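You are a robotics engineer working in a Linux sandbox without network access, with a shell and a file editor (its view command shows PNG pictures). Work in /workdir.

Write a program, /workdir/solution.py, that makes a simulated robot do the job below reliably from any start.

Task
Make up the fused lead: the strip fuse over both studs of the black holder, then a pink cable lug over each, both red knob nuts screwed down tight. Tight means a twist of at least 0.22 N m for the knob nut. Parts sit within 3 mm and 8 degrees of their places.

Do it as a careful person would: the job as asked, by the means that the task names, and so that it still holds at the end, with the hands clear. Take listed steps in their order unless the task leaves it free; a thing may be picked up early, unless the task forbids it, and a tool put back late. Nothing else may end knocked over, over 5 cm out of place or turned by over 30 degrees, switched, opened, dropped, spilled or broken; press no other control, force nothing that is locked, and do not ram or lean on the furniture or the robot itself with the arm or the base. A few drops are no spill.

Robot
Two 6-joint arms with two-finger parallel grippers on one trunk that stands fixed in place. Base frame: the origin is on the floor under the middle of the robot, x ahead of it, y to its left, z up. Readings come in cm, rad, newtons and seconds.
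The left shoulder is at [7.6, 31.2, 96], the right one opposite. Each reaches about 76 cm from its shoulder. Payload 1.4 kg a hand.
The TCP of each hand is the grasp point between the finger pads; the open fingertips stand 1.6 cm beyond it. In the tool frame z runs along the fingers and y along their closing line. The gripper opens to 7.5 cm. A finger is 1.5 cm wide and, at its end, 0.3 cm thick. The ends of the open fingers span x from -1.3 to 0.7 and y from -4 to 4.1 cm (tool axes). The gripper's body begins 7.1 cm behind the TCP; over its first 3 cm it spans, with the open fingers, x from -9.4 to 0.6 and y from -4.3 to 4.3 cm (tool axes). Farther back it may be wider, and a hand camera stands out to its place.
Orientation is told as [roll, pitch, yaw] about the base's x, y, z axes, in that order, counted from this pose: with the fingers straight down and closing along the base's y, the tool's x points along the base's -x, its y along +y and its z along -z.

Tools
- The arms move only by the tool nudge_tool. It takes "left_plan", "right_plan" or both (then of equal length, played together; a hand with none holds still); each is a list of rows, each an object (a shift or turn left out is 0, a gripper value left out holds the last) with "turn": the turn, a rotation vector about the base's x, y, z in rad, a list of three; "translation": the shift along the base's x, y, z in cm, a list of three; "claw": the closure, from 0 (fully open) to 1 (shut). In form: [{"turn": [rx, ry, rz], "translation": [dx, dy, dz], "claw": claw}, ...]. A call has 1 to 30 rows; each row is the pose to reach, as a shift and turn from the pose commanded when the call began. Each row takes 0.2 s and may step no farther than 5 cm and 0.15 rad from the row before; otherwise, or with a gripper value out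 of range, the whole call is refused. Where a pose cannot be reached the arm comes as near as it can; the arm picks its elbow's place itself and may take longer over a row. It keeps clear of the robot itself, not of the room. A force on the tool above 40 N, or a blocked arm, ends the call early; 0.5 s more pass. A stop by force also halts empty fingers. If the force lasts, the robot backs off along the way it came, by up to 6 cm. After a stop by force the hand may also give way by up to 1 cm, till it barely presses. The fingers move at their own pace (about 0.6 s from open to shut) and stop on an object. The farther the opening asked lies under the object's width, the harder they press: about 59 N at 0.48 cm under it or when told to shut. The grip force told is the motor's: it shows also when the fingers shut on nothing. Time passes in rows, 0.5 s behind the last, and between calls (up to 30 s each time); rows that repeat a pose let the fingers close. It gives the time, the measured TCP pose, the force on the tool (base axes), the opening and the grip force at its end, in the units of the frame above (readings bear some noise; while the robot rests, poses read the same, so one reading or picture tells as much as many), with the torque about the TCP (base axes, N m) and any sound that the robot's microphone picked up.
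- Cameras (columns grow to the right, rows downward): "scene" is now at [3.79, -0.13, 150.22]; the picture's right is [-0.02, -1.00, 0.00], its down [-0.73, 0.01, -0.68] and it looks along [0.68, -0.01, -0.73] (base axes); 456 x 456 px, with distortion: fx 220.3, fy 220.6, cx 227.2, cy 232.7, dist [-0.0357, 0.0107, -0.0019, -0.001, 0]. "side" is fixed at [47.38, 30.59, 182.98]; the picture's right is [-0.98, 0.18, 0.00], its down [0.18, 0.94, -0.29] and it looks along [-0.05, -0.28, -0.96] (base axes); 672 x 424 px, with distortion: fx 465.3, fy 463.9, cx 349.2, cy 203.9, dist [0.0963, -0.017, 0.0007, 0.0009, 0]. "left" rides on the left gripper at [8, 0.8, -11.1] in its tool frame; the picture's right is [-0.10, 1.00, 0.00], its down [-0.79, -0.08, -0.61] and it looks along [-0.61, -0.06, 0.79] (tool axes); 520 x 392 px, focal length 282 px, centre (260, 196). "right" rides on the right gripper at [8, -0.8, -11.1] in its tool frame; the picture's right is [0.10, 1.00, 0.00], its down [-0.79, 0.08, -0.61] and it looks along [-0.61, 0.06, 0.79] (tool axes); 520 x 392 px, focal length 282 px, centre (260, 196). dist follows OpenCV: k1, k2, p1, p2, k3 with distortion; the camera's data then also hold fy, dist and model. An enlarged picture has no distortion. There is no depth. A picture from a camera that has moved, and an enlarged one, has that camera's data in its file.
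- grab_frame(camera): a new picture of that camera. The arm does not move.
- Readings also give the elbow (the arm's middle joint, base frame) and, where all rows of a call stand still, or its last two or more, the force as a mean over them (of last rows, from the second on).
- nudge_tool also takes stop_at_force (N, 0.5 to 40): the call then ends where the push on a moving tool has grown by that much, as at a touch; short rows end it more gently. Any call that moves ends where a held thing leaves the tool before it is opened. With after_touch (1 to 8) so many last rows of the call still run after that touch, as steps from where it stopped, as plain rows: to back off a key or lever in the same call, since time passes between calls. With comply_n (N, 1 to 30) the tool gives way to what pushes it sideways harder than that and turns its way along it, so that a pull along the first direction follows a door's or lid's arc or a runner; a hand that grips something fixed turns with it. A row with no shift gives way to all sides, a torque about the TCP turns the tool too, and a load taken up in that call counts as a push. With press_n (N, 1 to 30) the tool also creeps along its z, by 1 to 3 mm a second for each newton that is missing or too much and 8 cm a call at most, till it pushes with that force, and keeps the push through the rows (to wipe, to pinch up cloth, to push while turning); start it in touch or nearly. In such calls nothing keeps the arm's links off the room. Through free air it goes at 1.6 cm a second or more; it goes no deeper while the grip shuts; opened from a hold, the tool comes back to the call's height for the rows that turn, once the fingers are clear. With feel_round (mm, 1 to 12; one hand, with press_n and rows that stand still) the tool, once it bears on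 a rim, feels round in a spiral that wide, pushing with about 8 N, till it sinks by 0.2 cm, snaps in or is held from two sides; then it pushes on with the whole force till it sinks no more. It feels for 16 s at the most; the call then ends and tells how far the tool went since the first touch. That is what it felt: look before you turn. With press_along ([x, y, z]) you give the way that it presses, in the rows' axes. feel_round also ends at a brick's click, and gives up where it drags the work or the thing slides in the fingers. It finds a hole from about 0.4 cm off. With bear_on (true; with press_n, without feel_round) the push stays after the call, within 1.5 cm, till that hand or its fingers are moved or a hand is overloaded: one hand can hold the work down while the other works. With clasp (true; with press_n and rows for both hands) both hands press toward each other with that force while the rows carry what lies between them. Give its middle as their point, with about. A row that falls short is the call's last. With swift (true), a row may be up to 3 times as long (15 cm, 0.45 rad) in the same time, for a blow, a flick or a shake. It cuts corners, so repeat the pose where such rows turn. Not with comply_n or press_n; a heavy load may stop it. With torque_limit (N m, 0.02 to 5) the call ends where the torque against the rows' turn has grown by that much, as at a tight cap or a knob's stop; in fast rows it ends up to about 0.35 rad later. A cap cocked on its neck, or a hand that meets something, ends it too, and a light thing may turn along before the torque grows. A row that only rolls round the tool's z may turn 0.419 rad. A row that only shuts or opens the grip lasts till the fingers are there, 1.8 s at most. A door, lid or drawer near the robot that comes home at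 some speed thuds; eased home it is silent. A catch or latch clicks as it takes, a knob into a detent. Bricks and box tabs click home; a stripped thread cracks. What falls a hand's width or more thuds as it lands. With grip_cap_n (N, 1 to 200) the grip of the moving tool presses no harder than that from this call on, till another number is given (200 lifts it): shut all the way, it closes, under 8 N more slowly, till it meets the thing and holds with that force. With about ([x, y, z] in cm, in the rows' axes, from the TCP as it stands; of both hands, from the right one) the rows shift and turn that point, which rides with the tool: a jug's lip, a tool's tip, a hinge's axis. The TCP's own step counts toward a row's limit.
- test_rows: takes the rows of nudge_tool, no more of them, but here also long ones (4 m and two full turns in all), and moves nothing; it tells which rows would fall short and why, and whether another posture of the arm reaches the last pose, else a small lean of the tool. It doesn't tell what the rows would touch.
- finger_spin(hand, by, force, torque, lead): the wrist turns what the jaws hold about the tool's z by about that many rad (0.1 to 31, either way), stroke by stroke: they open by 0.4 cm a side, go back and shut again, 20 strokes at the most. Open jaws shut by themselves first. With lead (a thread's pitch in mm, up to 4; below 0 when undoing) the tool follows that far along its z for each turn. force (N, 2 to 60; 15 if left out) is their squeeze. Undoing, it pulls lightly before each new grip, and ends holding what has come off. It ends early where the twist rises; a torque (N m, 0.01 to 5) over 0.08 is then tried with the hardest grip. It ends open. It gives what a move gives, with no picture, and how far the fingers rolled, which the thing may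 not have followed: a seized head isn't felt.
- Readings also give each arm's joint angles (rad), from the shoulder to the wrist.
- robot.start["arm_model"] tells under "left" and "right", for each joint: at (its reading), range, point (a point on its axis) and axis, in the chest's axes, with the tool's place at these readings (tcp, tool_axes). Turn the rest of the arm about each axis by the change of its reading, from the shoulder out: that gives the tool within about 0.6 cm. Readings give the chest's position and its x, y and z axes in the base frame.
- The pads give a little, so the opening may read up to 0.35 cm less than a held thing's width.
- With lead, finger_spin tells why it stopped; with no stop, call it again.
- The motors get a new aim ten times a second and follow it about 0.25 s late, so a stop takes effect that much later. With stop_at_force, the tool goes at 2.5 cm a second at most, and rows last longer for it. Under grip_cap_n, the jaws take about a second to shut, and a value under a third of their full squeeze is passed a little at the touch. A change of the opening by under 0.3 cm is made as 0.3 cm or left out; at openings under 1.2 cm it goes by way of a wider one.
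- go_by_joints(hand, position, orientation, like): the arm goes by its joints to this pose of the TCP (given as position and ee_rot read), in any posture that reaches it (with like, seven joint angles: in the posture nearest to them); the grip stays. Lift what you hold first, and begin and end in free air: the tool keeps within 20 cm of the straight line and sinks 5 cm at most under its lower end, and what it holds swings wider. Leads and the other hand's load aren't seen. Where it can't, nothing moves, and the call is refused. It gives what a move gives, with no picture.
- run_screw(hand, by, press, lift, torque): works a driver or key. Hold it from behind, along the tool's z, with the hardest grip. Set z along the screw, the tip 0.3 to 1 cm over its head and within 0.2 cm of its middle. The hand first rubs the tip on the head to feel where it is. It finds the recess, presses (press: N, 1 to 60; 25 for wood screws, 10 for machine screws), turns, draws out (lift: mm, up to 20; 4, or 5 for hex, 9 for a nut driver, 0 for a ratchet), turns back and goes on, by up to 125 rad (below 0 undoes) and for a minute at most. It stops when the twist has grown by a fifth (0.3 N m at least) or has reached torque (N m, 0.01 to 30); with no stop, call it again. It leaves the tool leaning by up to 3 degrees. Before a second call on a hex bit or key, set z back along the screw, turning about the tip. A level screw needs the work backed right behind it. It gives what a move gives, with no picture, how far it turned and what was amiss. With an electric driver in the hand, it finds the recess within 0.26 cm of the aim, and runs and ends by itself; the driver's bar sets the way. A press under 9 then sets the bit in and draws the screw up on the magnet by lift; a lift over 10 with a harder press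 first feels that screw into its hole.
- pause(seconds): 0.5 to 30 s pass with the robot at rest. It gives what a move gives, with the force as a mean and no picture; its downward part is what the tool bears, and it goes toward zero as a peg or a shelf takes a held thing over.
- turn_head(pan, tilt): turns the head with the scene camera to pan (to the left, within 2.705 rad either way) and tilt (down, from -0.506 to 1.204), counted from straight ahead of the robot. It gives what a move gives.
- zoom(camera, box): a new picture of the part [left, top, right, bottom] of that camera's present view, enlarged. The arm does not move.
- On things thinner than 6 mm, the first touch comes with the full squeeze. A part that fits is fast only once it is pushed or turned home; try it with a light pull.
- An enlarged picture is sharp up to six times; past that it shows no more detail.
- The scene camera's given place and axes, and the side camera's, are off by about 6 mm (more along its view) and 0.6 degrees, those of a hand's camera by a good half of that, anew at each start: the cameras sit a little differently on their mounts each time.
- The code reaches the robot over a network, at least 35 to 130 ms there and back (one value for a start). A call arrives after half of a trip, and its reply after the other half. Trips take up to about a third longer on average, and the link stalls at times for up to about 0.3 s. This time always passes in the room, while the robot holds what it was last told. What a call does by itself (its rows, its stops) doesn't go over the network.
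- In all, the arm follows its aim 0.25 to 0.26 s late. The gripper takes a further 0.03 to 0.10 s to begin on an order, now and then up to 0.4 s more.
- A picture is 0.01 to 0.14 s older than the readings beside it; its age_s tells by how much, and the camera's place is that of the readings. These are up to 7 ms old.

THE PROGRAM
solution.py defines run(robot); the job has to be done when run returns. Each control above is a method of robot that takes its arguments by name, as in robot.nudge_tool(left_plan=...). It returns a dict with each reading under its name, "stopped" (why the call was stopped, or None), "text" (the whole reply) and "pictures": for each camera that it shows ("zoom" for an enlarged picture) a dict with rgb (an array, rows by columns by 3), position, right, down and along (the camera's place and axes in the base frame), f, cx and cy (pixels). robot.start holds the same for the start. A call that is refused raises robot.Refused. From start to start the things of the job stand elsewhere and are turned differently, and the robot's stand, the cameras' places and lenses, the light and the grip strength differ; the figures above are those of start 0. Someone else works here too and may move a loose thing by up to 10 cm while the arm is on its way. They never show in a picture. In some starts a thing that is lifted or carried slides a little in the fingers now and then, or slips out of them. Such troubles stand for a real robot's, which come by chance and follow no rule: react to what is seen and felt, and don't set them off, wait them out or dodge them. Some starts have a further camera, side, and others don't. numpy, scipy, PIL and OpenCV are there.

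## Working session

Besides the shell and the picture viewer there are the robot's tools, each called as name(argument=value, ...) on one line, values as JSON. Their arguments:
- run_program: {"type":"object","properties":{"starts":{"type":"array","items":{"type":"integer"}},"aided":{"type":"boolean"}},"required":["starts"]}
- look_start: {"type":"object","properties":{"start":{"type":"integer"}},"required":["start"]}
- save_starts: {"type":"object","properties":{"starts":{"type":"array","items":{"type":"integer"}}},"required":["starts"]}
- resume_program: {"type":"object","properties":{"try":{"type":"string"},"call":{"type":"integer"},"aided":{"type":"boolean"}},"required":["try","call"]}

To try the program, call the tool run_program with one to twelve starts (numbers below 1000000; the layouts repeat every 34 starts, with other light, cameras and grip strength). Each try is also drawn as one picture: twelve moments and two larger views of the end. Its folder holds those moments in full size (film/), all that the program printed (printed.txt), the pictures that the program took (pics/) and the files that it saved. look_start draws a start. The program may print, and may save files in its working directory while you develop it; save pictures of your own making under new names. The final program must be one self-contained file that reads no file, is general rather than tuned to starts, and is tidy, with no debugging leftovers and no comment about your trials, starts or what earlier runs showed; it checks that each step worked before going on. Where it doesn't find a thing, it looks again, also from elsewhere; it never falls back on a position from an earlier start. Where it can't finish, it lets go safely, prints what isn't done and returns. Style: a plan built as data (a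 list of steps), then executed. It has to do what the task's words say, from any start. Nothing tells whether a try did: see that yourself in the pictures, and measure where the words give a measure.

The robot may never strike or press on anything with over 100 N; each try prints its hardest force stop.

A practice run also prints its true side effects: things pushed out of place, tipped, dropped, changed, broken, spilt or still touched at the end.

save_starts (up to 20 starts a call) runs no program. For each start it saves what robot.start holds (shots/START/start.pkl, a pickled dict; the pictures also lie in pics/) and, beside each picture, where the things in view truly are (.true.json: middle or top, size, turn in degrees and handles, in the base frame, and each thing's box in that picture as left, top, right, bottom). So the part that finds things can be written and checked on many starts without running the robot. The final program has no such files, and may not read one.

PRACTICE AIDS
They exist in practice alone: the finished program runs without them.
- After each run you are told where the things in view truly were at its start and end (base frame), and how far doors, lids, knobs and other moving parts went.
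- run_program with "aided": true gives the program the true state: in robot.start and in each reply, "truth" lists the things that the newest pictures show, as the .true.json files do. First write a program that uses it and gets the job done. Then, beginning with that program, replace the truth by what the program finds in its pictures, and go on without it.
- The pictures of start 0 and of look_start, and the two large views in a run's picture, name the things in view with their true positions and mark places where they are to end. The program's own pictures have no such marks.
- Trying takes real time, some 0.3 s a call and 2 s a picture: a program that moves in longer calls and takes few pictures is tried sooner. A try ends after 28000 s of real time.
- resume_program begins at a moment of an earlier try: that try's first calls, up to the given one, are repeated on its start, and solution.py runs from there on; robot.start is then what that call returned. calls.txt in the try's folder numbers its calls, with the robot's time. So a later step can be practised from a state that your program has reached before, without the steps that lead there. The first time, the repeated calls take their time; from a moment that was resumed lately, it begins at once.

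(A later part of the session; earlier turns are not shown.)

```bash
cd /workdir && cat mk.sh && ./mk.sh && cmp solution.py bak/solution_clean_047.py && echo SAME && wc solution.py && ls
```

```text
#!/bin/sh
# usage: mk.sh [dev files...]  -> solution.py
cd /workdir; cat src/[0-8]*.py "$@" > solution.py
SAME
  2148  12769 102730 solution.py
bak
dev
ends_042.png
m409.png
m409b.png
m443.png
m_u3.png
mk.sh
pics
runs
shots
solution.py
src
start0
```

```bash
cd /workdir && cat dev/r1.py && wc src/* && cat src/80_job.py
```

```text
RESUME=('046_start409',282)
    15     63    418 src/00_head.py
    82    250   1819 src/10_geometry.py
   106    528   4301 src/20_shapes.py
    98    604   5008 src/25_parts.py
   150   1016   7470 src/30_vision.py
   186   1144   9199 src/32_finding.py
    73    344   3021 src/34_ground.py
    87    627   4212 src/36_kinds.py
   323   1777  14796 src/40_arm.py
   194   1394  10598 src/50_planning.py
   269   1803  14828 src/60_scene.py
   174   1046   8400 src/70_handling.py
   161    880   7586 src/75_screwing.py
   230   1293  11074 src/80_job.py
  2148  12769 102730 total
# ---------------------------------------------------------------- the job

# How a part may be turned when it is put on, with costs. A lug goes on askew: along the holder it would
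# rock on the holder's end, and its cable could lift the ring off the stud. Turned to the left, it is
# kept by that end from being dragged round by its nut.
SEAT_YAWS = {FUSES: {0: 0.0}, NUTS: {0: 0.0, 20: 0.0, 40: 0.0},
             LUGS: {-80: 1.0, -65: 0.8, -50: 0.7, -30: 2.7, 0: 3.8, 30: 2.3, 50: 0.0, 65: 0.1, 80: 0.3}}
SWING_AIM, SWING_LIMIT = 3.5 * DEG, 6 * DEG    # how far a lug may point off the holder's line, before and after clamping


class Job:
    """The steps. Each works toward a goal, which counts as reached only once it has been seen or felt."""

    def __init__(self, robot):
        self.scene = Scene(robot)
        self.marks = set()
        self.threads = {side: Thread() for side in NUTS.sides}
        self.overshoot, self.rounds, self.regrips = {}, Counter(), Counter()

    @property
    def reached(self):
        return self.marks | set(self.scene.seated)

    def prepare(self):
        self.clear_hands()
        self.scene.locate_holder()
        for arm in self.scene.arms:
            self.scene.calibrate(arm)
            arm.park()
        self.marks.add("ready")

    def in_the_way(self, part, kind, side):
        """Whether a loose part lies where the fuse or a lug has to go, or on the fuse."""
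        scene, points = self.scene, part.points
        if kind is LUGS:
            return within(points, scene.holder, (-2.4, 2.4, *sorted([side, 7.3 * side]))).any()
        fuses = [other for other in scene.loose if other.kind is FUSES]
        return kind is FUSES and part.kind is not FUSES and (
            within(points, scene.holder, (-2.4, 2.4, -7.3, 7.3)).any()
            or any(within(points, fuse.pose, (-1.5, 1.5, -4.4, 4.4)).any() for fuse in fuses))

    def cable_cost(self, lug, seat, others):
        """A cost for what a lug's cable would lie on, and for a bent end that would catch behind the pallet."""
        cable = apply(seat @ inv(lug.pose), lug.cable)
        back, along = (inv(self.scene.holder) @ seat)[:2, 0]
        lead = apply(inv(seat), cable[-1])[1] * np.sign(along) * (back > 0)
        under = [part for part in others if np.linalg.norm((part.points[:, None] - cable)[..., :2], axis=2).min() < 2.3]
        return (5.0 * len(under) + np.clip(lead - 3, 0, 6) + max(0.0, PLATE_EDGE + 5 - cable[:, 0].min())
                + 0.4 * max(0.0, apply(inv(self.scene.holder), cable)[:, 0].max() - 16))

    def move_for(self, part, sides, may_fit):
        scene, kind = self.scene, part.kind
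        others = [other for other in scene.loose if other is not part]
        seats = [(scene.seat(kind, side, yaw * DEG), cost) for side in sides for yaw, cost in SEAT_YAWS[kind].items()]
        seats = [(seat, cost + (self.cable_cost(part, seat, others) if kind is LUGS else 0.0)) for seat, cost in seats]
        return plan_move(part, seats, scene.arms, scene.obstacles(others), scene.obstacles(), scene.holder,
                         may_fit, 2.0 + self.regrips[kind])

    def next_move(self, kind, side):
        """Clears the way first; of the parts that could be fitted, one that is in the way goes first."""
        scene = self.scene
        hindering = [part for part in scene.loose if self.in_the_way(part, kind, side)]
        moves = [self.move_for(part, [side], True) for part in scene.loose if part.kind is kind]
        move = min(filter(None, moves), key=lambda m: m.cost - 3 * any(m.part is p for p in hindering), default=None)
        for part in hindering:
            if not move or part is not move.part:
                aside = self.move_for(part, scene.free_sides(part.kind), False)
                if aside:
                    return aside, False
        if not move:
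            raise Trouble(f"no {kind.name} is to be seen within reach")
        return move, True

    def go_to_part(self, kind, side):
        """Brings a hand over the part that has to be moved next; returns the move as it looks from there."""
        move, may_fit = self.next_move(kind, side)
        for _ in range(4):
            part = move.part
            with move.arm.attempt(move.tool):
                approach(self.scene, move)
            move = self.move_for(part, [side] if may_fit else self.scene.free_sides(part.kind), may_fit)
            if not move:
                raise Trouble(f"the {part.kind.name} lies out of reach")
            if move.arm.is_over(move.tool):
                return move
        raise Trouble("the part looks different each time")

    def fit(self, kind, side):
        """Makes one move toward getting a part onto its seat."""
        scene = self.scene
        scene.survey()
        if kind is LUGS and (NUTS, side) in scene.seated:
            return self.unscrew(side)
        for part in scene.loose:
            if part.kind is kind is not NUTS and scene.at_stud(part, side):
                with suppress(Trouble):
                    scene.inspect(part, side)
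                scene.park()
        if (kind, side) in scene.seated:
            return
        if not any(part.kind is kind for part in scene.loose):
            scene.search(kind)
        move = self.go_to_part(kind, side)
        with move.arm.attempt(move.tool):
            if move.drags:
                return drag_clear(move)
            carry_out(scene, move, side)
        if move.fits and kind is NUTS:
            self.threads[side] = Thread(strokes=1)
            self.marks -= {("down", side), ("straight", side), ("tight", side)}
            scene.swing(side)
        elif move.fits:
            with move.arm.attempt(move.goal @ move.grip):
                scene.check_seat(move.arm, kind, side, move.goal)
        else:
            self.regrips[move.part.kind] += 1

    def unscrew(self, side):
        """Frees a nut that has no lug under it; it is then moved aside like any loose part."""
        with Screwing(self.scene, side, self.threads[side]) as screwing:
            screwing.ease(int(self.threads[side].strokes) + 4)
        del self.scene.seated[NUTS, side]

    def run_down(self, side):
        """Screws a nut all the way down; it drags its lug round on the way, so it is eased again by one stroke."""
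        self.scene.survey()
        with Screwing(self.scene, side, self.threads[side]) as screwing:
            screwing.screw_down()
            screwing.ease()
        self.marks.add(("down", side))

    def ease(self, side):
        with Screwing(self.scene, side, self.threads[side]) as screwing:
            screwing.ease()

    def straighten(self, side):
        """Leads the lug back once; the cable gives, so the hand aims beyond by what was missing the last time."""
        swing = self.scene.swing(side)
        if abs(swing) < SWING_AIM:
            return self.marks.add(("straight", side))
        if side in self.overshoot and abs(swing) < 4 * SWING_LIMIT:
            self.overshoot[side] = float(np.clip(self.overshoot[side] - 0.8 * swing, -0.3, 0.3))
        elif side in self.overshoot:    # the sleeve needs more play to get over the holder's end
            self.ease(side)
        if not swing_lug(self.scene, side, self.overshoot.setdefault(side, 0.0) - swing - math.copysign(0.05, swing)):
            del self.overshoot[side]
            self.ease(side)

    def tighten(self, side):
        """Gives the nut its twist; if that has turned the lug, the lug is to be set straight again."""
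        scene = self.scene
        scene.swing(side)
        with Screwing(scene, side, self.threads[side]) as screwing:
            screwing.screw_down()
        if abs(scene.swing(side)) > SWING_LIMIT and ("straight", side) in self.marks and self.rounds[side] < 2:
            self.rounds[side] += 1
            self.marks -= {("down", side), ("straight", side)}
        elif scene.nut_height(side) > 0.25:
            raise Trouble("the nut is not down")
        else:
            self.marks.add(("tight", side))

    def check(self):
        self.scene.survey()
        self.marks.add("checked")

    def clear_hands(self):
        """Lets go close over the bench, lifts the hands off the work and stands them aside."""
        scene = self.scene
        for arm in scene.arms:
            if arm.holds and scene.ground and arm.tool[2, 3] > CARRY_LEVEL - 5:
                with suppress(Trouble):
                    floor = scene.obstacles().fixed.widened(3).height(arm.tool[:3, 3])
                    arm.slide(shift(min(0.0, floor + 4 - arm.tool[2, 3]) * Z), 1.0)
            if arm.tool[2, 3] < CARRY_LEVEL - 2:
                with suppress(Trouble):
                    arm.set_gap(max(arm.gap, min(arm.gap + 1.3, NUTS.opening)), grip_cap_n=200)
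                with suppress(Trouble):
                    arm.withdraw(4)
            with suppress(Trouble):
                arm.park()
            with suppress(Trouble):
                arm.resync()


@dataclass(frozen=True)
class Step:
    name: str
    goal: object
    action: object
    arguments: tuple = ()
    needed: bool = True    # whether the job has to stop if the goal is not reached


PLAN = [
    Step("find the holder and calibrate the hands", "ready", Job.prepare),
    Step("put the fuse over both studs", (FUSES, 0), Job.fit, (FUSES, 0)),
    Step("put a lug over the left stud", (LUGS, 1), Job.fit, (LUGS, 1)),
    Step("put a lug over the right stud", (LUGS, -1), Job.fit, (LUGS, -1)),
    Step("start a nut on the left stud", (NUTS, 1), Job.fit, (NUTS, 1)),
    Step("start a nut on the right stud", (NUTS, -1), Job.fit, (NUTS, -1)),
    Step("run the left nut down", ("down", 1), Job.run_down, (1,)),
    Step("set the left lug straight", ("straight", 1), Job.straighten, (1,), needed=False),
    Step("run the right nut down", ("down", -1), Job.run_down, (-1,)),
    Step("set the right lug straight", ("straight", -1), Job.straighten, (-1,), needed=False),
    Step("tighten the left nut", ("tight", 1), Job.tighten, (1,)),
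    Step("tighten the right nut", ("tight", -1), Job.tighten, (-1,)),
    Step("check the lead with the hands clear", "checked", Job.check),
]
PATIENCE = 16    # attempts at a step; one that fails as an earlier one did counts for more


def run(robot):
    job, attempts, troubles = Job(robot), Counter(), Counter()
    while True:
        undone = [step for step in PLAN if step.goal not in job.reached]
        step = next((step for step in undone if step.needed or attempts[step] < PATIENCE), None)
        if step is None or attempts[step] >= PATIENCE:
            break
        attempts[step] += 1
        try:
            step.action(job, *step.arguments)
        except Trouble as trouble:
            print(f"Trying to {step.name}: {trouble}.")
            attempts[step] += troubles[step, str(trouble)]
            troubles[step, str(trouble)] += 1
            job.clear_hands()
    if undone:
        job.clear_hands()
    print("Not done: " + "; ".join(step.name for step in undone) + "." if undone else "The fused lead is made up.")
```

```bash
cd /workdir && ls runs | sed 's/.*start//' | sort -n | uniq | tr '\n' ' '; echo; ls runs | tail -20
```

```text
0 7 18 19 20 23 24 30 31 58 68 69 70 71 73 74 78 80 82 84 100 101 102 103 104 107 137 139 140 141 142 143 144 145 146 147 148 149 150 151 153 154 155 156 157 159 160 161 162 163 164 165 166 167 168 171 178 180 183 188 197 214 238 239 240 243 246 248 250 252 256 262 267 271 343 344 346 347 349 351 353 355 356 357 359 360 361 362 363 365 366 367 368 370 371 372 373 379 408 409 410 413 415 418 420 422 429 433 437 441 443 445 448 450 455 458 459 460 464 466 468 470 1021 1026 1030 1032 1034 1036 1040 1049 1060 1064 1066 1068 1070 1076 1083 1087 1093 1100 1102 1105 1110 1115 1117 1121 1136 1155 1170 1189 
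043_start422
043_start429
043_start433
043_start437
043_start441
044_start409
045_start409
046_start409
047_start443
047_start445
047_start448
047_start450
047_start455
047_start458
047_start459
047_start460
047_start464
047_start466
047_start468
047_start470
```

run_program(starts=[476,478,480,483,486,488,491,496,499,503,506,508])

```text
start 476: the program ran to its end; ended at 1469 s after 665 calls; force stops 0; side effects: none; picture: runs/048_start476/film.png
truly, at the start (base frame, cm): strip fuse middle [54.5, -22.0, 80.9], turned -90.0 degrees; crimped ring lug middle [38.1, -7.9, 80.0], turned -91.0 degrees; crimped ring lug middle [49.1, 17.7, 80.0], turned 128.0 degrees; knob nut middle [59.8, 31.4, 79.2], turned 140.0 degrees; knob nut middle [39.0, 9.7, 80.6], turned 112.0 degrees; short power cable middle [42.3, 26.4, 79.9]; short power cable middle [37.9, -19.0, 79.9]
truly, at the end (base frame, cm): strip fuse middle [52.5, -3.0, 82.2], turned -91.0 degrees; crimped ring lug middle [52.6, 1.8, 82.5], turned 91.0 degrees; crimped ring lug middle [52.5, -7.8, 82.5], turned -91.0 degrees; knob nut middle [52.5, -6.0, 83.4], turned -140.0 degrees; knob nut middle [52.5, 0.0, 83.4], turned 147.0 degrees
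truly, parts that move: torque ring turns from -60 (shut) to 60 (open) degrees: -0 at the start, -0 to -0 on the way, -0 at the end; screwdriver trigger turns from 0 (shut) to 6 (open) degrees: -0 at the start, -0 to -0 on the way, -0 at the end; screwdriver bit turns from 0 (shut) to 360 (open) degrees: -0 at the start, -0 to -0 on the way, 0 at the end; air screwdriver bit turns from 0 (shut) to 360 (open) degrees: -0 at the start, -0 to -0 on the way, -0 at the end; direction switch slides from 0 (shut) to 9 (open) mm: 0 at the start, 0 to 0 on the way, 0 at the end
The fused lead is made up.

start 478: the program ran to its end; ended at 1897 s after 982 calls; force stops 0; side effects: none; picture: runs/048_start478/film.png
truly, at the start (base frame, cm): strip fuse middle [54.5, -22.0, 80.9], turned -90.0 degrees; crimped ring lug middle [39.4, 15.1, 80.0], turned 35.0 degrees; crimped ring lug middle [38.8, -12.2, 80.2], turned 144.0 degrees; knob nut middle [49.9, 11.4, 80.6], turned 149.0 degrees; knob nut middle [61.5, -11.5, 79.3], turned -91.0 degrees; short power cable middle [48.5, 21.4, 79.9]
truly, at the end (base frame, cm): strip fuse middle [52.5, -3.0, 82.2], turned -89.0 degrees; crimped ring lug middle [52.5, 1.8, 82.5], turned 92.0 degrees; crimped ring lug middle [52.4, -7.8, 82.5], turned -91.0 degrees; knob nut middle [52.5, 0.0, 83.4], turned 39.0 degrees; knob nut middle [52.5, -6.0, 83.4], turned 151.0 degrees
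truly, parts that move: direction switch slides from 0 (shut) to 9 (open) mm: 0 at the start, 0 to 0 on the way, 0 at the end; screwdriver trigger turns from 0 (shut) to 6 (open) degrees: -0 at the start, -0 to -0 on the way, -0 at the end; torque ring turns from -60 (shut) to 60 (open) degrees: -0 at the start, -0 to -0 on the way, -0 at the end; screwdriver bit turns from 0 (shut) to 360 (open) degrees: -0 at the start, -0 to -0 on the way, 0 at the end; air screwdriver bit turns from 0 (shut) to 360 (open) degrees: -0 at the start, -0 to -0 on the way, -0 at the end
Trying to put a lug over the left stud: the lug is not on its seat.
The fused lead is made up.

start 480: the program ran to its end; ended at 1351 s after 620 calls; force stops 0; side effects: none; picture: runs/048_start480/film.png
truly, at the start (base frame, cm): strip fuse middle [49.5, -17.0, 80.9], turned -90.0 degrees; crimped ring lug middle [40.5, 2.9, 80.1], turned -122.0 degrees; crimped ring lug middle [31.4, -11.3, 80.0], turned -96.0 degrees; knob nut middle [54.4, -10.6, 80.6], turned 121.0 degrees; knob nut middle [32.9, 11.0, 80.6], turned 81.0 degrees; short power cable middle [30.3, -22.3, 79.9]; short power cable middle [35.1, -6.7, 80.3]; fused lead pallet middle [42.0, 2.0, 79.1], turned -90.0 degrees; strip fuse holder middle [47.5, 2.0, 81.3], turned -90.0 degrees
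truly, at the end (base frame, cm): strip fuse middle [47.6, 2.1, 82.2], turned -90.0 degrees; crimped ring lug middle [47.6, 6.8, 82.5], turned 89.0 degrees; crimped ring lug middle [47.4, -2.8, 82.5], turned -90.0 degrees; knob nut middle [47.5, -1.0, 83.4], turned 159.0 degrees; knob nut middle [47.5, 5.1, 83.4], turned 132.0 degrees
truly, parts that move: torque ring turns from -60 (shut) to 60 (open) degrees: -0 at the start, -0 to -0 on the way, -0 at the end; screwdriver bit turns from 0 (shut) to 360 (open) degrees: -0 at the start, -0 to -0 on the way, 0 at the end; air screwdriver bit turns from 0 (shut) to 360 (open) degrees: -0 at the start, -0 to -0 on the way, -0 at the end; direction switch slides from 0 (shut) to 9 (open) mm: 0 at the start, 0 to 0 on the way, 0 at the end
The fused lead is made up.

start 483: the program ran to its end; ended at 1368 s after 637 calls; force stops 0; side effects: none; picture: runs/048_start483/film.png
truly, at the start (base frame, cm): strip fuse middle [54.5, -32.0, 80.9], turned -90.0 degrees; crimped ring lug middle [36.7, -1.8, 80.0], turned 10.0 degrees; crimped ring lug middle [41.6, -25.9, 80.0], turned -40.0 degrees; knob nut middle [42.2, -9.5, 80.6], turned -130.0 degrees; knob nut middle [40.0, 3.5, 80.6], turned -8.0 degrees; short power cable middle [50.0, -33.0, 79.9]; fused lead pallet middle [47.0, -13.0, 79.1], turned -90.0 degrees; strip fuse holder middle [52.5, -13.0, 81.3], turned -90.0 degrees; short power cable middle [47.5, 0.1, 79.9]; screwdriver bit middle [69.5, 22.9, 80.2], turned to -0.0 degrees (shut 0.0, open 360.0)
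truly, at the end (base frame, cm): strip fuse middle [52.5, -13.0, 82.2], turned -92.0 degrees; crimped ring lug middle [52.6, -17.8, 82.5], turned -89.0 degrees; crimped ring lug middle [52.5, -8.3, 82.5], turned 89.0 degrees; knob nut middle [52.5, -10.0, 83.4], turned -135.0 degrees; knob nut middle [52.5, -16.1, 83.4], turned -77.0 degrees
truly, parts that move: screwdriver bit turns from 0 (shut) to 360 (open) degrees: -0 at the start, -0 to -0 on the way, 0 at the end; torque ring turns from -60 (shut) to 60 (open) degrees: -0 at the start, -0 to -0 on the way, -0 at the end; screwdriver trigger turns from 0 (shut) to 6 (open) degrees: -0 at the start, -0 to -0 on the way, -0 at the end; air screwdriver bit turns from 0 (shut) to 360 (open) degrees: -0 at the start, -0 to -0 on the way, -0 at the end; direction switch slides from 0 (shut) to 9 (open) mm: 0 at the start, 0 to 0 on the way, 0 at the end
The fused lead is made up.

start 486: the program ran to its end; ended at 2630 s after 1163 calls; force stops 0; side effects: none; picture: runs/048_start486/film.png
truly, at the start (base frame, cm): strip fuse middle [39.5, -22.0, 80.9], turned -90.0 degrees; crimped ring lug middle [27.7, -4.3, 80.1], turned -2.0 degrees; crimped ring lug middle [42.9, 10.0, 80.0], turned 113.0 degrees; knob nut middle [17.5, -10.8, 79.3], turned 95.0 degrees; knob nut middle [29.8, 11.9, 80.6], turned 153.0 degrees; short power cable middle [38.5, 20.1, 79.9]; short power cable middle [32.7, -10.8, 79.9]; screwdriver cord middle [63.6, -21.8, 78.5]; strip fuse holder middle [37.5, -3.0, 81.3], turned -90.0 degrees; fused lead pallet middle [32.0, -3.0, 79.1], turned -90.0 degrees; torque ring middle [55.0, 28.8, 80.2], turned to -0.0 degrees (shut -60.0, open 60.0); screwdriver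 bit middle [54.5, 32.9, 80.2], turned to -0.0 degrees (shut 0.0, open 360.0); direction switch middle [56.1, 19.1, 82.6], slid to 0.0 (shut 0.0, open 0.9); electric screwdriver middle [56.5, 18.8, 80.2], turned -83.0 degrees; screwdriver trigger middle [58.1, 23.7, 80.2], turned to -0.0 degrees (shut 0.0, open 6.0); air screwdriver bit middle [60.5, 30.1, 78.8], turned to -0.0 degrees (shut 0.0, open 360.0)
truly, at the end (base frame, cm): strip fuse middle [37.5, -3.0, 82.2], turned -92.0 degrees; crimped ring lug middle [36.3, 1.1, 82.5], turned 138.0 degrees; crimped ring lug middle [37.5, -7.8, 82.5], turned -92.0 degrees; knob nut middle [37.5, -6.1, 83.4], turned -119.0 degrees; knob nut middle [37.6, 0.0, 83.4], turned -2.0 degrees
truly, parts that move: torque ring turns from -60 (shut) to 60 (open) degrees: -0 at the start, -0 to -0 on the way, -0 at the end; screwdriver bit turns from 0 (shut) to 360 (open) degrees: -0 at the start, -0 to -0 on the way, -0 at the end; direction switch slides from 0 (shut) to 9 (open) mm: 0 at the start, 0 to 0 on the way, 0 at the end; screwdriver trigger turns from 0 (shut) to 6 (open) degrees: -0 at the start, -0 to -0 on the way, -0 at the end; air screwdriver bit turns from 0 (shut) to 360 (open) degrees: -0 at the start, -0 to -0 on the way, -0 at the end
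Trying to set the left lug straight: the left arm was stopped: stopped in row 2 (left hand): the held thing left the tool; the commanded pose is now the measured one.
Trying to set the left lug straight: the right arm was stopped: stopped in row 2 (right hand): the held thing left the tool; the commanded pose is now the measured one.
Not done: set the left lug straight.

start 488: the program ran to its end; ended at 1391 s after 625 calls; force stops 0; side effects: none; picture: runs/048_start488/film.png
truly, at the start (base frame, cm): strip fuse middle [39.5, -27.0, 80.9], turned -90.0 degrees; crimped ring lug middle [25.7, 0.4, 80.7], turned -11.0 degrees; crimped ring lug middle [33.3, -30.0, 80.0], turned -39.0 degrees; knob nut middle [41.3, 14.0, 80.6], turned 93.0 degrees; knob nut middle [30.4, -8.1, 80.6], turned -71.0 degrees; short power cable middle [36.3, 1.3, 80.5]; strip fuse holder middle [37.5, -8.0, 81.3], turned -90.0 degrees; fused lead pallet middle [32.0, -8.0, 79.1], turned -90.0 degrees; short power cable middle [41.9, -36.9, 79.9]; direction switch middle [56.1, 14.1, 82.6], slid to 0.0 (shut 0.0, open 0.9); electric screwdriver middle [56.5, 13.8, 80.2], turned -83.0 degrees; screwdriver cord middle [63.6, -26.8, 78.5]; torque ring middle [55.0, 23.8, 80.2], turned to -0.0 degrees (shut -60.0, open 60.0); screwdriver trigger middle [58.1, 18.7, 80.2], turned to -0.0 degrees (shut 0.0, open 6.0); screwdriver bit middle [54.5, 27.9, 80.2], turned to -0.0 degrees (shut 0.0, open 360.0)
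truly, at the end (base frame, cm): strip fuse middle [37.6, -7.9, 82.2], turned -90.0 degrees; crimped ring lug middle [37.5, -12.7, 82.5], turned -90.0 degrees; crimped ring lug middle [37.6, -3.2, 82.5], turned 89.0 degrees; knob nut middle [37.5, -11.0, 83.4], turned 101.0 degrees; knob nut middle [37.5, -4.9, 83.4], turned 44.0 degrees
truly, parts that move: direction switch slides from 0 (shut) to 9 (open) mm: 0 at the start, 0 to 0 on the way, 0 at the end; torque ring turns from -60 (shut) to 60 (open) degrees: -0 at the start, -0 to -0 on the way, -0 at the end; screwdriver trigger turns from 0 (shut) to 6 (open) degrees: -0 at the start, -0 to -0 on the way, -0 at the end; screwdriver bit turns from 0 (shut) to 360 (open) degrees: -0 at the start, -0 to -0 on the way, 0 at the end; air screwdriver bit turns from 0 (shut) to 360 (open) degrees: -0 at the start, -0 to -0 on the way, -0 at the end
The fused lead is made up.

start 491: the program ran to its end; ended at 1364 s after 604 calls; force stops 0; side effects: none; picture: runs/048_start491/film.png
truly, at the start (base frame, cm): strip fuse middle [49.5, -17.0, 80.9], turned -90.0 degrees; crimped ring lug middle [35.3, 12.4, 80.0], turned 22.0 degrees; crimped ring lug middle [55.9, 13.3, 80.0], turned -166.0 degrees; knob nut middle [52.4, -9.7, 80.6], turned 75.0 degrees; knob nut middle [39.6, 25.0, 80.6], turned -18.0 degrees; short power cable middle [45.5, 16.5, 79.9]; short power cable middle [45.1, 11.1, 79.9]; fused lead pallet middle [42.0, 2.0, 79.1], turned -90.0 degrees; strip fuse holder middle [47.5, 2.0, 81.3], turned -90.0 degrees; direction switch middle [66.1, 24.1, 82.6], slid to 0.0 (shut 0.0, open 0.9); electric screwdriver middle [66.5, 23.8, 80.2], turned -83.0 degrees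; torque ring middle [65.0, 33.8, 80.2], turned to -0.0 degrees (shut -60.0, open 60.0)
truly, at the end (base frame, cm): strip fuse middle [47.5, 2.0, 82.2], turned -92.0 degrees; crimped ring lug middle [47.5, 6.8, 82.5], turned 93.0 degrees; crimped ring lug middle [47.5, -2.8, 82.5], turned -90.0 degrees; knob nut middle [47.5, -1.0, 83.4], turned 100.0 degrees; knob nut middle [47.5, 5.1, 83.4], turned -23.0 degrees
truly, parts that move: direction switch slides from 0 (shut) to 9 (open) mm: 0 at the start, 0 to 0 on the way, 0 at the end; torque ring turns from -60 (shut) to 60 (open) degrees: -0 at the start, -0 to -0 on the way, -0 at the end; screwdriver trigger turns from 0 (shut) to 6 (open) degrees: -0 at the start, -0 to -0 on the way, -0 at the end; screwdriver bit turns from 0 (shut) to 360 (open) degrees: -0 at the start, -0 to -0 on the way, 0 at the end; air screwdriver bit turns from 0 (shut) to 360 (open) degrees: -0 at the start, -0 to -0 on the way, -0 at the end
The fused lead is made up.

start 496: the program ran to its end; ended at 1547 s after 696 calls; force stops 0; side effects: none; picture: runs/048_start496/film.png
truly, at the start (base frame, cm): strip fuse middle [39.5, -12.0, 80.9], turned -90.0 degrees; crimped ring lug middle [20.0, -3.7, 80.0], turned -79.0 degrees; crimped ring lug middle [43.1, 13.9, 80.0], turned 104.0 degrees; knob nut middle [30.1, 28.4, 80.6], turned 92.0 degrees; knob nut middle [44.3, -0.8, 80.6], turned -58.0 degrees; short power cable middle [22.1, -14.5, 79.9]; strip fuse holder middle [37.5, 7.0, 81.3], turned -90.0 degrees; fused lead pallet middle [32.0, 7.0, 79.1], turned -90.0 degrees; short power cable middle [40.4, 24.6, 79.9]; direction switch middle [56.1, 29.1, 82.6], slid to 0.0 (shut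 0.0, open 0.9); electric screwdriver middle [56.5, 28.8, 80.2], turned -83.0 degrees; screwdriver trigger middle [58.1, 33.7, 80.2], turned to -0.0 degrees (shut 0.0, open 6.0); torque ring middle [55.0, 38.8, 80.2], turned to -0.0 degrees (shut -60.0, open 60.0); screwdriver bit middle [54.5, 42.9, 80.2], turned to -0.0 degrees (shut 0.0, open 360.0); screwdriver cord middle [63.6, -11.8, 78.5]
truly, at the end (base frame, cm): strip fuse middle [37.5, 7.1, 82.2], turned -90.0 degrees; crimped ring lug middle [37.6, 11.7, 82.5], turned 88.0 degrees; crimped ring lug middle [37.4, 2.3, 82.5], turned -93.0 degrees; knob nut middle [37.5, 10.0, 83.4], turned -140.0 degrees; knob nut middle [37.5, 4.0, 83.4], turned -78.0 degrees
truly, parts that move: direction switch slides from 0 (shut) to 9 (open) mm: 0 at the start, 0 to 0 on the way, 0 at the end; screwdriver trigger turns from 0 (shut) to 6 (open) degrees: -0 at the start, -0 to -0 on the way, -0 at the end; torque ring turns from -60 (shut) to 60 (open) degrees: -0 at the start, -0 to -0 on the way, -0 at the end; screwdriver bit turns from 0 (shut) to 360 (open) degrees: -0 at the start, -0 to -0 on the way, -0 at the end; air screwdriver bit turns from 0 (shut) to 360 (open) degrees: -0 at the start, -0 to -0 on the way, -0 at the end
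The fused lead is made up.

start 499: the program ran to its end; ended at 1482 s after 706 calls; force stops 0; side effects: none; picture: runs/048_start499/film.png
truly, at the start (base frame, cm): strip fuse middle [39.5, -12.0, 80.9], turned -90.0 degrees; crimped ring lug middle [33.0, 22.1, 80.0], turned -116.0 degrees; crimped ring lug middle [30.0, -13.6, 80.0], turned -81.0 degrees; knob nut middle [27.6, 4.6, 80.6], turned 53.0 degrees; knob nut middle [44.0, 28.0, 80.6], turned -34.0 degrees; short power cable middle [28.2, 12.2, 79.9]; strip fuse holder middle [37.5, 7.0, 81.3], turned -90.0 degrees; fused lead pallet middle [32.0, 7.0, 79.1], turned -90.0 degrees; short power cable middle [31.8, -24.5, 79.8]; electric screwdriver middle [56.5, 28.8, 80.2], turned -83.0 degrees; torque ring middle [55.0, 38.8, 80.2], turned to -0.0 degrees (shut -60.0, open 60.0); screwdriver bit middle [54.5, 42.9, 80.2], turned to -0.0 degrees (shut 0.0, open 360.0)
truly, at the end (base frame, cm): strip fuse middle [37.5, 6.9, 82.2], turned -91.0 degrees; crimped ring lug middle [37.4, 11.7, 82.5], turned 92.0 degrees; crimped ring lug middle [37.5, 2.1, 82.5], turned -91.0 degrees; knob nut middle [37.5, 3.9, 83.4], turned 133.0 degrees; knob nut middle [37.5, 10.0, 83.4], turned 162.0 degrees
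truly, parts that move: torque ring turns from -60 (shut) to 60 (open) degrees: -0 at the start, -0 to -0 on the way, -0 at the end; screwdriver bit turns from 0 (shut) to 360 (open) degrees: -0 at the start, -0 to -0 on the way, 0 at the end; direction switch slides from 0 (shut) to 9 (open) mm: 0 at the start, 0 to 0 on the way, 0 at the end; air screwdriver bit turns from 0 (shut) to 360 (open) degrees: -0 at the start, -0 to -0 on the way, -0 at the end
Trying to start a nut on the left stud: the nut is no longer where it was.
The fused lead is made up.

start 503: the program ran to its end; ended at 1441 s after 684 calls; force stops 0; side effects: none; picture: runs/048_start503/film.png
truly, at the start (base frame, cm): strip fuse middle [54.5, -27.0, 80.9], turned -90.0 degrees; crimped ring lug middle [46.0, 7.0, 80.1], turned -60.0 degrees; crimped ring lug middle [46.8, -13.7, 80.0], turned -64.0 degrees; knob nut middle [39.8, 9.8, 80.6], turned -85.0 degrees; knob nut middle [37.2, -0.9, 80.6], turned 173.0 degrees; fused lead pallet middle [47.0, -8.0, 79.1], turned -90.0 degrees; short power cable middle [50.8, -23.9, 79.9]; short power cable middle [44.5, 0.0, 79.9]; strip fuse holder middle [52.5, -8.0, 81.3], turned -90.0 degrees
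truly, at the end (base frame, cm): strip fuse middle [52.5, -8.0, 82.2], turned -92.0 degrees; crimped ring lug middle [52.4, -3.3, 82.5], turned 94.0 degrees; crimped ring lug middle [52.5, -12.8, 82.5], turned -90.0 degrees; knob nut middle [52.5, -5.0, 83.4], turned -79.0 degrees; knob nut middle [52.5, -11.1, 83.4], turned -137.0 degrees
truly, parts that move: direction switch slides from 0 (shut) to 9 (open) mm: 0 at the start, 0 to 0 on the way, 0 at the end; torque ring turns from -60 (shut) to 60 (open) degrees: -0 at the start, -0 to -0 on the way, -0 at the end; screwdriver bit turns from 0 (shut) to 360 (open) degrees: -0 at the start, -0 to -0 on the way, -0 at the end; air screwdriver bit turns from 0 (shut) to 360 (open) degrees: -0 at the start, -0 to -0 on the way, -0 at the end
The fused lead is made up.

start 506: the program ran to its end; ended at 1402 s after 635 calls; force stops 0; side effects: none; picture: runs/048_start506/film.png
truly, at the start (base frame, cm): strip fuse middle [44.5, -17.0, 80.9], turned -90.0 degrees; crimped ring lug middle [43.4, -9.6, 80.0], turned 161.0 degrees; crimped ring lug middle [29.1, -5.6, 80.0], turned -77.0 degrees; knob nut middle [49.4, -1.5, 80.6], turned -125.0 degrees; knob nut middle [24.6, 6.2, 80.6], turned -10.0 degrees; short power cable middle [31.6, -16.3, 79.9]; short power cable middle [33.1, -6.0, 80.1]; fused lead pallet middle [37.0, 2.0, 79.1], turned -90.0 degrees; strip fuse holder middle [42.5, 2.0, 81.3], turned -90.0 degrees; direction switch middle [61.1, 24.1, 82.6], slid to 0.0 (shut 0.0, open 0.9); electric screwdriver middle [61.5, 23.8, 80.2], turned -83.0 degrees
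truly, at the end (base frame, cm): strip fuse middle [42.5, 2.0, 82.2], turned -91.0 degrees; crimped ring lug middle [42.6, -2.8, 82.5], turned -87.0 degrees; crimped ring lug middle [42.5, 6.7, 82.5], turned 93.0 degrees; knob nut middle [42.5, -1.0, 83.4], turned -139.0 degrees; knob nut middle [42.5, 5.1, 83.4], turned 42.0 degrees
truly, parts that move: direction switch slides from 0 (shut) to 9 (open) mm: 0 at the start, 0 to 0 on the way, 0 at the end; torque ring turns from -60 (shut) to 60 (open) degrees: -0 at the start, -0 to -0 on the way, -0 at the end; screwdriver trigger turns from 0 (shut) to 6 (open) degrees: -0 at the start, -0 to -0 on the way, -0 at the end; screwdriver bit turns from 0 (shut) to 360 (open) degrees: -0 at the start, -0 to -0 on the way, -0 at the end; air screwdriver bit turns from 0 (shut) to 360 (open) degrees: -0 at the start, -0 to -0 on the way, -0 at the end
The fused lead is made up.

start 508: the program ran to its end; ended at 1597 s after 757 calls; force stops 0; side effects: none; picture: runs/048_start508/film.png
truly, at the start (base frame, cm): strip fuse middle [44.5, -22.0, 80.9], turned -90.0 degrees; crimped ring lug middle [41.2, 12.1, 80.0], turned 37.0 degrees; crimped ring lug middle [30.8, -8.4, 80.0], turned 78.0 degrees; knob nut middle [49.5, 28.4, 79.2], turned 8.0 degrees; knob nut middle [40.2, 31.9, 79.2], turned -111.0 degrees; short power cable middle [33.1, 2.3, 79.9]; fused lead pallet middle [37.0, -3.0, 79.1], turned -90.0 degrees; strip fuse holder middle [42.5, -3.0, 81.3], turned -90.0 degrees; short power cable middle [50.0, 18.8, 79.8]; electric screwdriver middle [61.5, 18.8, 80.2], turned -83.0 degrees; torque ring middle [60.0, 28.8, 80.2], turned to -0.0 degrees (shut -60.0, open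 60.0); screwdriver trigger middle [63.1, 23.7, 80.2], turned to -0.0 degrees (shut 0.0, open 6.0); screwdriver bit middle [59.5, 32.9, 80.2], turned to -0.0 degrees (shut 0.0, open 360.0)
truly, at the end (base frame, cm): strip fuse middle [42.5, -3.0, 82.2], turned -91.0 degrees; crimped ring lug middle [42.6, 1.8, 82.5], turned 87.0 degrees; crimped ring lug middle [42.5, -7.8, 82.5], turned -91.0 degrees; knob nut middle [42.5, 0.1, 83.4], turned -94.0 degrees; knob nut middle [42.5, -6.0, 83.4], turned -6.0 degrees
truly, parts that move: torque ring turns from -60 (shut) to 60 (open) degrees: -0 at the start, -0 to -0 on the way, -0 at the end; screwdriver trigger turns from 0 (shut) to 6 (open) degrees: -0 at the start, -0 to -0 on the way, -0 at the end; screwdriver bit turns from 0 (shut) to 360 (open) degrees: -0 at the start, -0 to -0 on the way, 0 at the end; direction switch slides from 0 (shut) to 9 (open) mm: 0 at the start, 0 to 0 on the way, 0 at the end; air screwdriver bit turns from 0 (shut) to 360 (open) degrees: -0 at the start, -0 to -0 on the way, -0 at the end; air screwdriver lever turns from 0 (shut) to 6 (open) degrees: -0 at the start, -0 to -0 on the way, -0 at the end
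Trying to start a nut on the left stud: the nut is no longer where it was.
The fused lead is made up.
```

View /workdir/runs/048_start486/film.png

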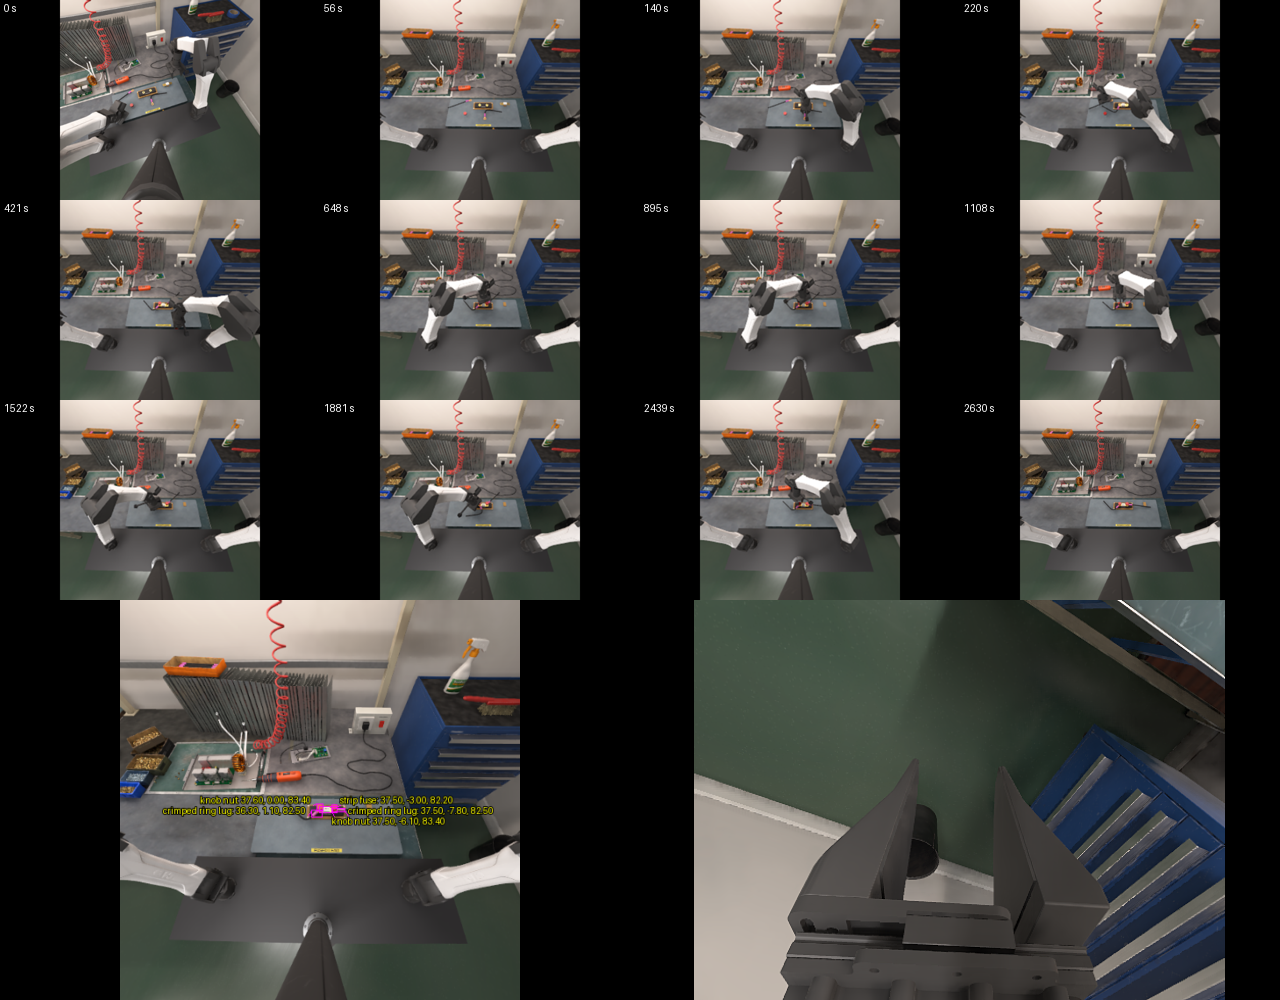

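```bash
cd /workdir; cat src/75_screwing.py; cat dev/u4.py
```

```text
# ---------------------------------------------------------------- screwing down

STROKE, PITCH = 60 * DEG, 0.125
THREAD_STROKES = round((SEAT_LEVELS[NUTS] - TIGHT_LEVEL) / PITCH * 2 * math.pi / STROKE)
SQUEEZE, TIGHT_TWIST = 40, 0.38    # N on the knob; N m beyond what the wrist shows while the nut runs free
SCREW_GRIPS = np.array(grips(NUT_CORE, Y, -Z, range(-48, 33, 4), 0.42, 0.45))


@dataclass
class Thread:
    """What is known of a nut's way down its stud."""
    strokes: float = 0.0
    free_twists: list = field(default_factory=list)

    @property
    def height(self):
        """Of the nut over the level at which it is tight."""
        return max(0.0, THREAD_STROKES - self.strokes) * PITCH * STROKE / (2 * math.pi)


class Screwing:
    """A hand round a knob, which turns it a sixth of a turn at a time."""

    def __init__(self, scene, side, thread):
        self.scene, self.side, self.thread, self.stud = scene, side, thread, scene.stud(side)
        self.angle, self.drift = 0.0, np.zeros(3)
        self.arm, self.low_tool = self.choose_grip()

    def choose_grip(self):
        """The best hand, and its pose on the tight knob at the start of a stroke."""
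        scene = self.scene
        uprights = np.array([pose(R, self.stud + (TIGHT_LEVEL + 0.2) * Z) for R in turns(Z, range(0, 360, 15))])
        tools, obstacles = uprights[:, None] @ SCREW_GRIPS, scene.obstacles(without=scene.seated[NUTS, self.side])
        costs = tool_costs(scene.arms, tools, obstacles, hand_points(2.5, NUTS.opening))[0]
        if (LUGS, self.side) in scene.seated:    # the fingers keep off its sleeve
            costs += 0.6 * (tools[..., :3, 1] @ scene.seated[LUGS, self.side].pose[:3, 0]) ** 2
        costs = np.maximum.reduce([np.roll(costs, k, 1) for k in range(5)])
        a, s, k = np.unravel_index(costs.argmin(), costs.shape)
        if costs[a, s, k] == NEVER:
            raise Trouble("no hand can turn the nut")
        return scene.arms[a], shift(-0.2 * Z) @ tools[s, k]

    @property
    def tool(self):
        return shift(self.thread.height * Z) @ self.low_tool

    def centre_on_nut(self):
        """Corrects the hand's pose by a picture of the nut, which is known to be on the stud."""
        arm, nut = self.arm, pose(np.eye(3), self.stud + (TIGHT_LEVEL + self.thread.height) * Z)
        patch = Patch(arm.look(apply(nut, NUT_CORE), 4), apply(nut, NUT_CORE), NUTS.radius + 1.2)
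        starts = [(0, patch.slide(NUTS, nut @ pose(R))[1]) for R in turns(Z, (0, 20, 40))]
        seen = best_fit(NUTS, patch, starts, (0.3, 0.3, 0.3, 0.02, 0.02, 0.2))
        if seen.trust < RECOGNISED:
            raise Trouble(f"the {arm.hand} camera does not show the nut")
        arm.correct(shift(apply(nut, NUT_CORE) - seen.core) @ arm.tool)

    def __enter__(self):
        arm = self.arm
        self.scene.park(but=arm)
        with arm.attempt(self.tool):
            arm.travel(shift(4.5 * Z) @ self.tool, gap=NUTS.opening + 0.8, rest=3)
            with suppress(Trouble):
                self.scene.register(arm, doubt=1.2)
            arm.settle(shift(2.5 * Z) @ self.tool, tries=2)
            self.centre_on_nut()
            if arm.reach_for(self.tool) > 0.5:
                raise Trouble("the fingers do not go round the knob")
        return self

    def __exit__(self, failure, *_):
        if failure:
            self.arm.failures.append(self.tool)
        else:
            self.arm.set_gap(NUTS.opening, grip_cap_n=200)
            self.arm.slide(shift(4.5 * Z), 0.8)

    def turn_knob(self, angle, squeeze=None):
        """Turns to an angle of the stroke, gripping first if a squeeze is given; returns the twist."""
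        grip = {"gap": 0, "grip_cap_n": squeeze} if squeeze else {}
        self.arm.orbit(self.tool, self.stud, self.angle, angle, **grip)
        if abs(self.arm.gap - 2 * KNOB_RADIUS) > 0.4:
            raise Trouble("the fingers have lost the knob")
        self.thread.strokes += (self.angle - angle) / STROKE
        self.angle = angle
        return float(self.arm.sensor("wrist_torque")[2])

    def move_open(self, angle):
        if angle != self.angle:
            self.arm.orbit(shift(self.drift) @ self.tool, self.stud + self.drift, self.angle, angle, gap=NUTS.opening)
            wanted = turn(angle * Z, self.stud) @ self.tool
            self.drift = np.clip(self.drift + 0.6 * (wanted[:3, 3] - self.arm.tool[:3, 3]), -0.8, 0.8)
            self.angle = angle

    def stroke(self, steps):
        """Grips anew and turns on in so many steps; stops and returns True where the twist is reached."""
        self.move_open(0.0)
        twists = self.thread.free_twists
        for angle in np.linspace(0, -STROKE, steps + 1)[1:]:
            twist = self.turn_knob(angle, None if self.angle else SQUEEZE)
            if twist - np.clip(np.median(twists or [0.2]), 0.05, 0.2) > TIGHT_TWIST:
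                return True
            twists.append(twist)
        return False

    def screw_down(self):
        """Turns till the nut is tight: in whole strokes at first, in short steps near the thread's end."""
        if not any(self.stroke(1 if self.thread.strokes < THREAD_STROKES - 5 else 4) for _ in range(THREAD_STROKES + 15)):
            raise Trouble("the nut does not get tight")
        if self.thread.strokes < THREAD_STROKES * 0.6:
            self.ease(min(6, int(self.thread.strokes) + 2))
            raise Trouble("the nut binds before it is down")

    def ease(self, strokes=1):
        for _ in range(strokes):
            self.move_open(-STROKE)
            self.turn_knob(0.0, 200)


def fork_poses(stud, headings, down, sign):
    """Tool poses that point one way and straddle a cable as it swings round its stud."""
    cables = np.c_[np.cos(headings), np.sin(headings), 0 * headings]
    return [pose(np.c_[np.cross(closing, down), closing, down], stud + 6.5 * cable + 3.1 * Z + (0.9 - FINGER_TIP) * down)
            for cable, closing in zip(cables, sign * unit(np.cross(down, cables)))]


def swing_lug(scene, side, angle):
    """Leads the cable round the stud between the open fingers, as far toward an angle as a hand can.

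    Returns False if the lug holds the hand back.
    """
    lug, stud = scene.seated[LUGS, side], scene.stud(side)
    downs = [-R[:, 2] for R in [np.eye(3)] + products(turns(Z, range(0, 360, 30)), turns(Y, range(10, 51, 10)))]
    for share in (1, 0.5, 0.25):
        headings = heading(lug.core - stud) + np.linspace(0, share * angle, 3 + int(abs(share * angle) / 0.15))
        paths = np.array([fork_poses(stud, headings, down, sign) for down in downs for sign in (1, -1)])
        costs = tool_costs(scene.arms, paths, scene.obstacles(without=lug), hand_points(1.1, 3.0))[0].max(2)
        a, k = np.unravel_index(costs.argmin(), costs.shape)
        if costs[a, k] < NEVER:
            break
    else:
        raise Trouble("no hand can reach the cable")
    arm, path = scene.arms[a], paths[k]
    scene.park(but=arm)
    with arm.attempt(path[0]):
        arm.travel(backed_off(path[0], 4), gap=3.0, rest=3)
        with suppress(Trouble):
            scene.register(arm, doubt=1.2)
        if arm.reach_for(path[0]) > 0.6:
            raise Trouble("the fingers do not go round the cable")
        arm.set_gap(2 * CABLE_RADIUS + 0.3)
        for leg in np.stack([path[:-1], path[1:]], 1):
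            arm.follow(leg)
            yields = norm((arm.tool - leg[-1])[:2, 3]) < 1.6
            if not yields:
                arm.slide(arm.tool @ inv(arm.aimed))
                break
    arm.set_gap(3.0)
    arm.withdraw(5)
    return yields


import glob,json,os,sys
d='/workdir/runs/'+sys.argv[1]
pc=[l.split() for l in open(d+'/calls.txt') if l.split()[-1] in('zoom','grab_frame')]
fs=[f for f in sorted(glob.glob(d+'/pics/*.json'),key=lambda f:int(os.path.basename(f).split('_')[0])) if not os.path.basename(f).startswith('000')]
out=[];head=False
for c,f in zip(pc,fs):
    n=int(os.path.basename(f).split('_')[0]); p=json.load(open(f))['position']
    if int(sys.argv[2])<=n<=int(sys.argv[3]): out.append((f'{n}' if head else f'\n[call {c[0]} {c[1]}s] H{n}') if p[2]>140 else f'{n}:%.0f,%.0f,%.0f'%tuple(p))
    head=p[2]>140
print(' '.join(out))
```

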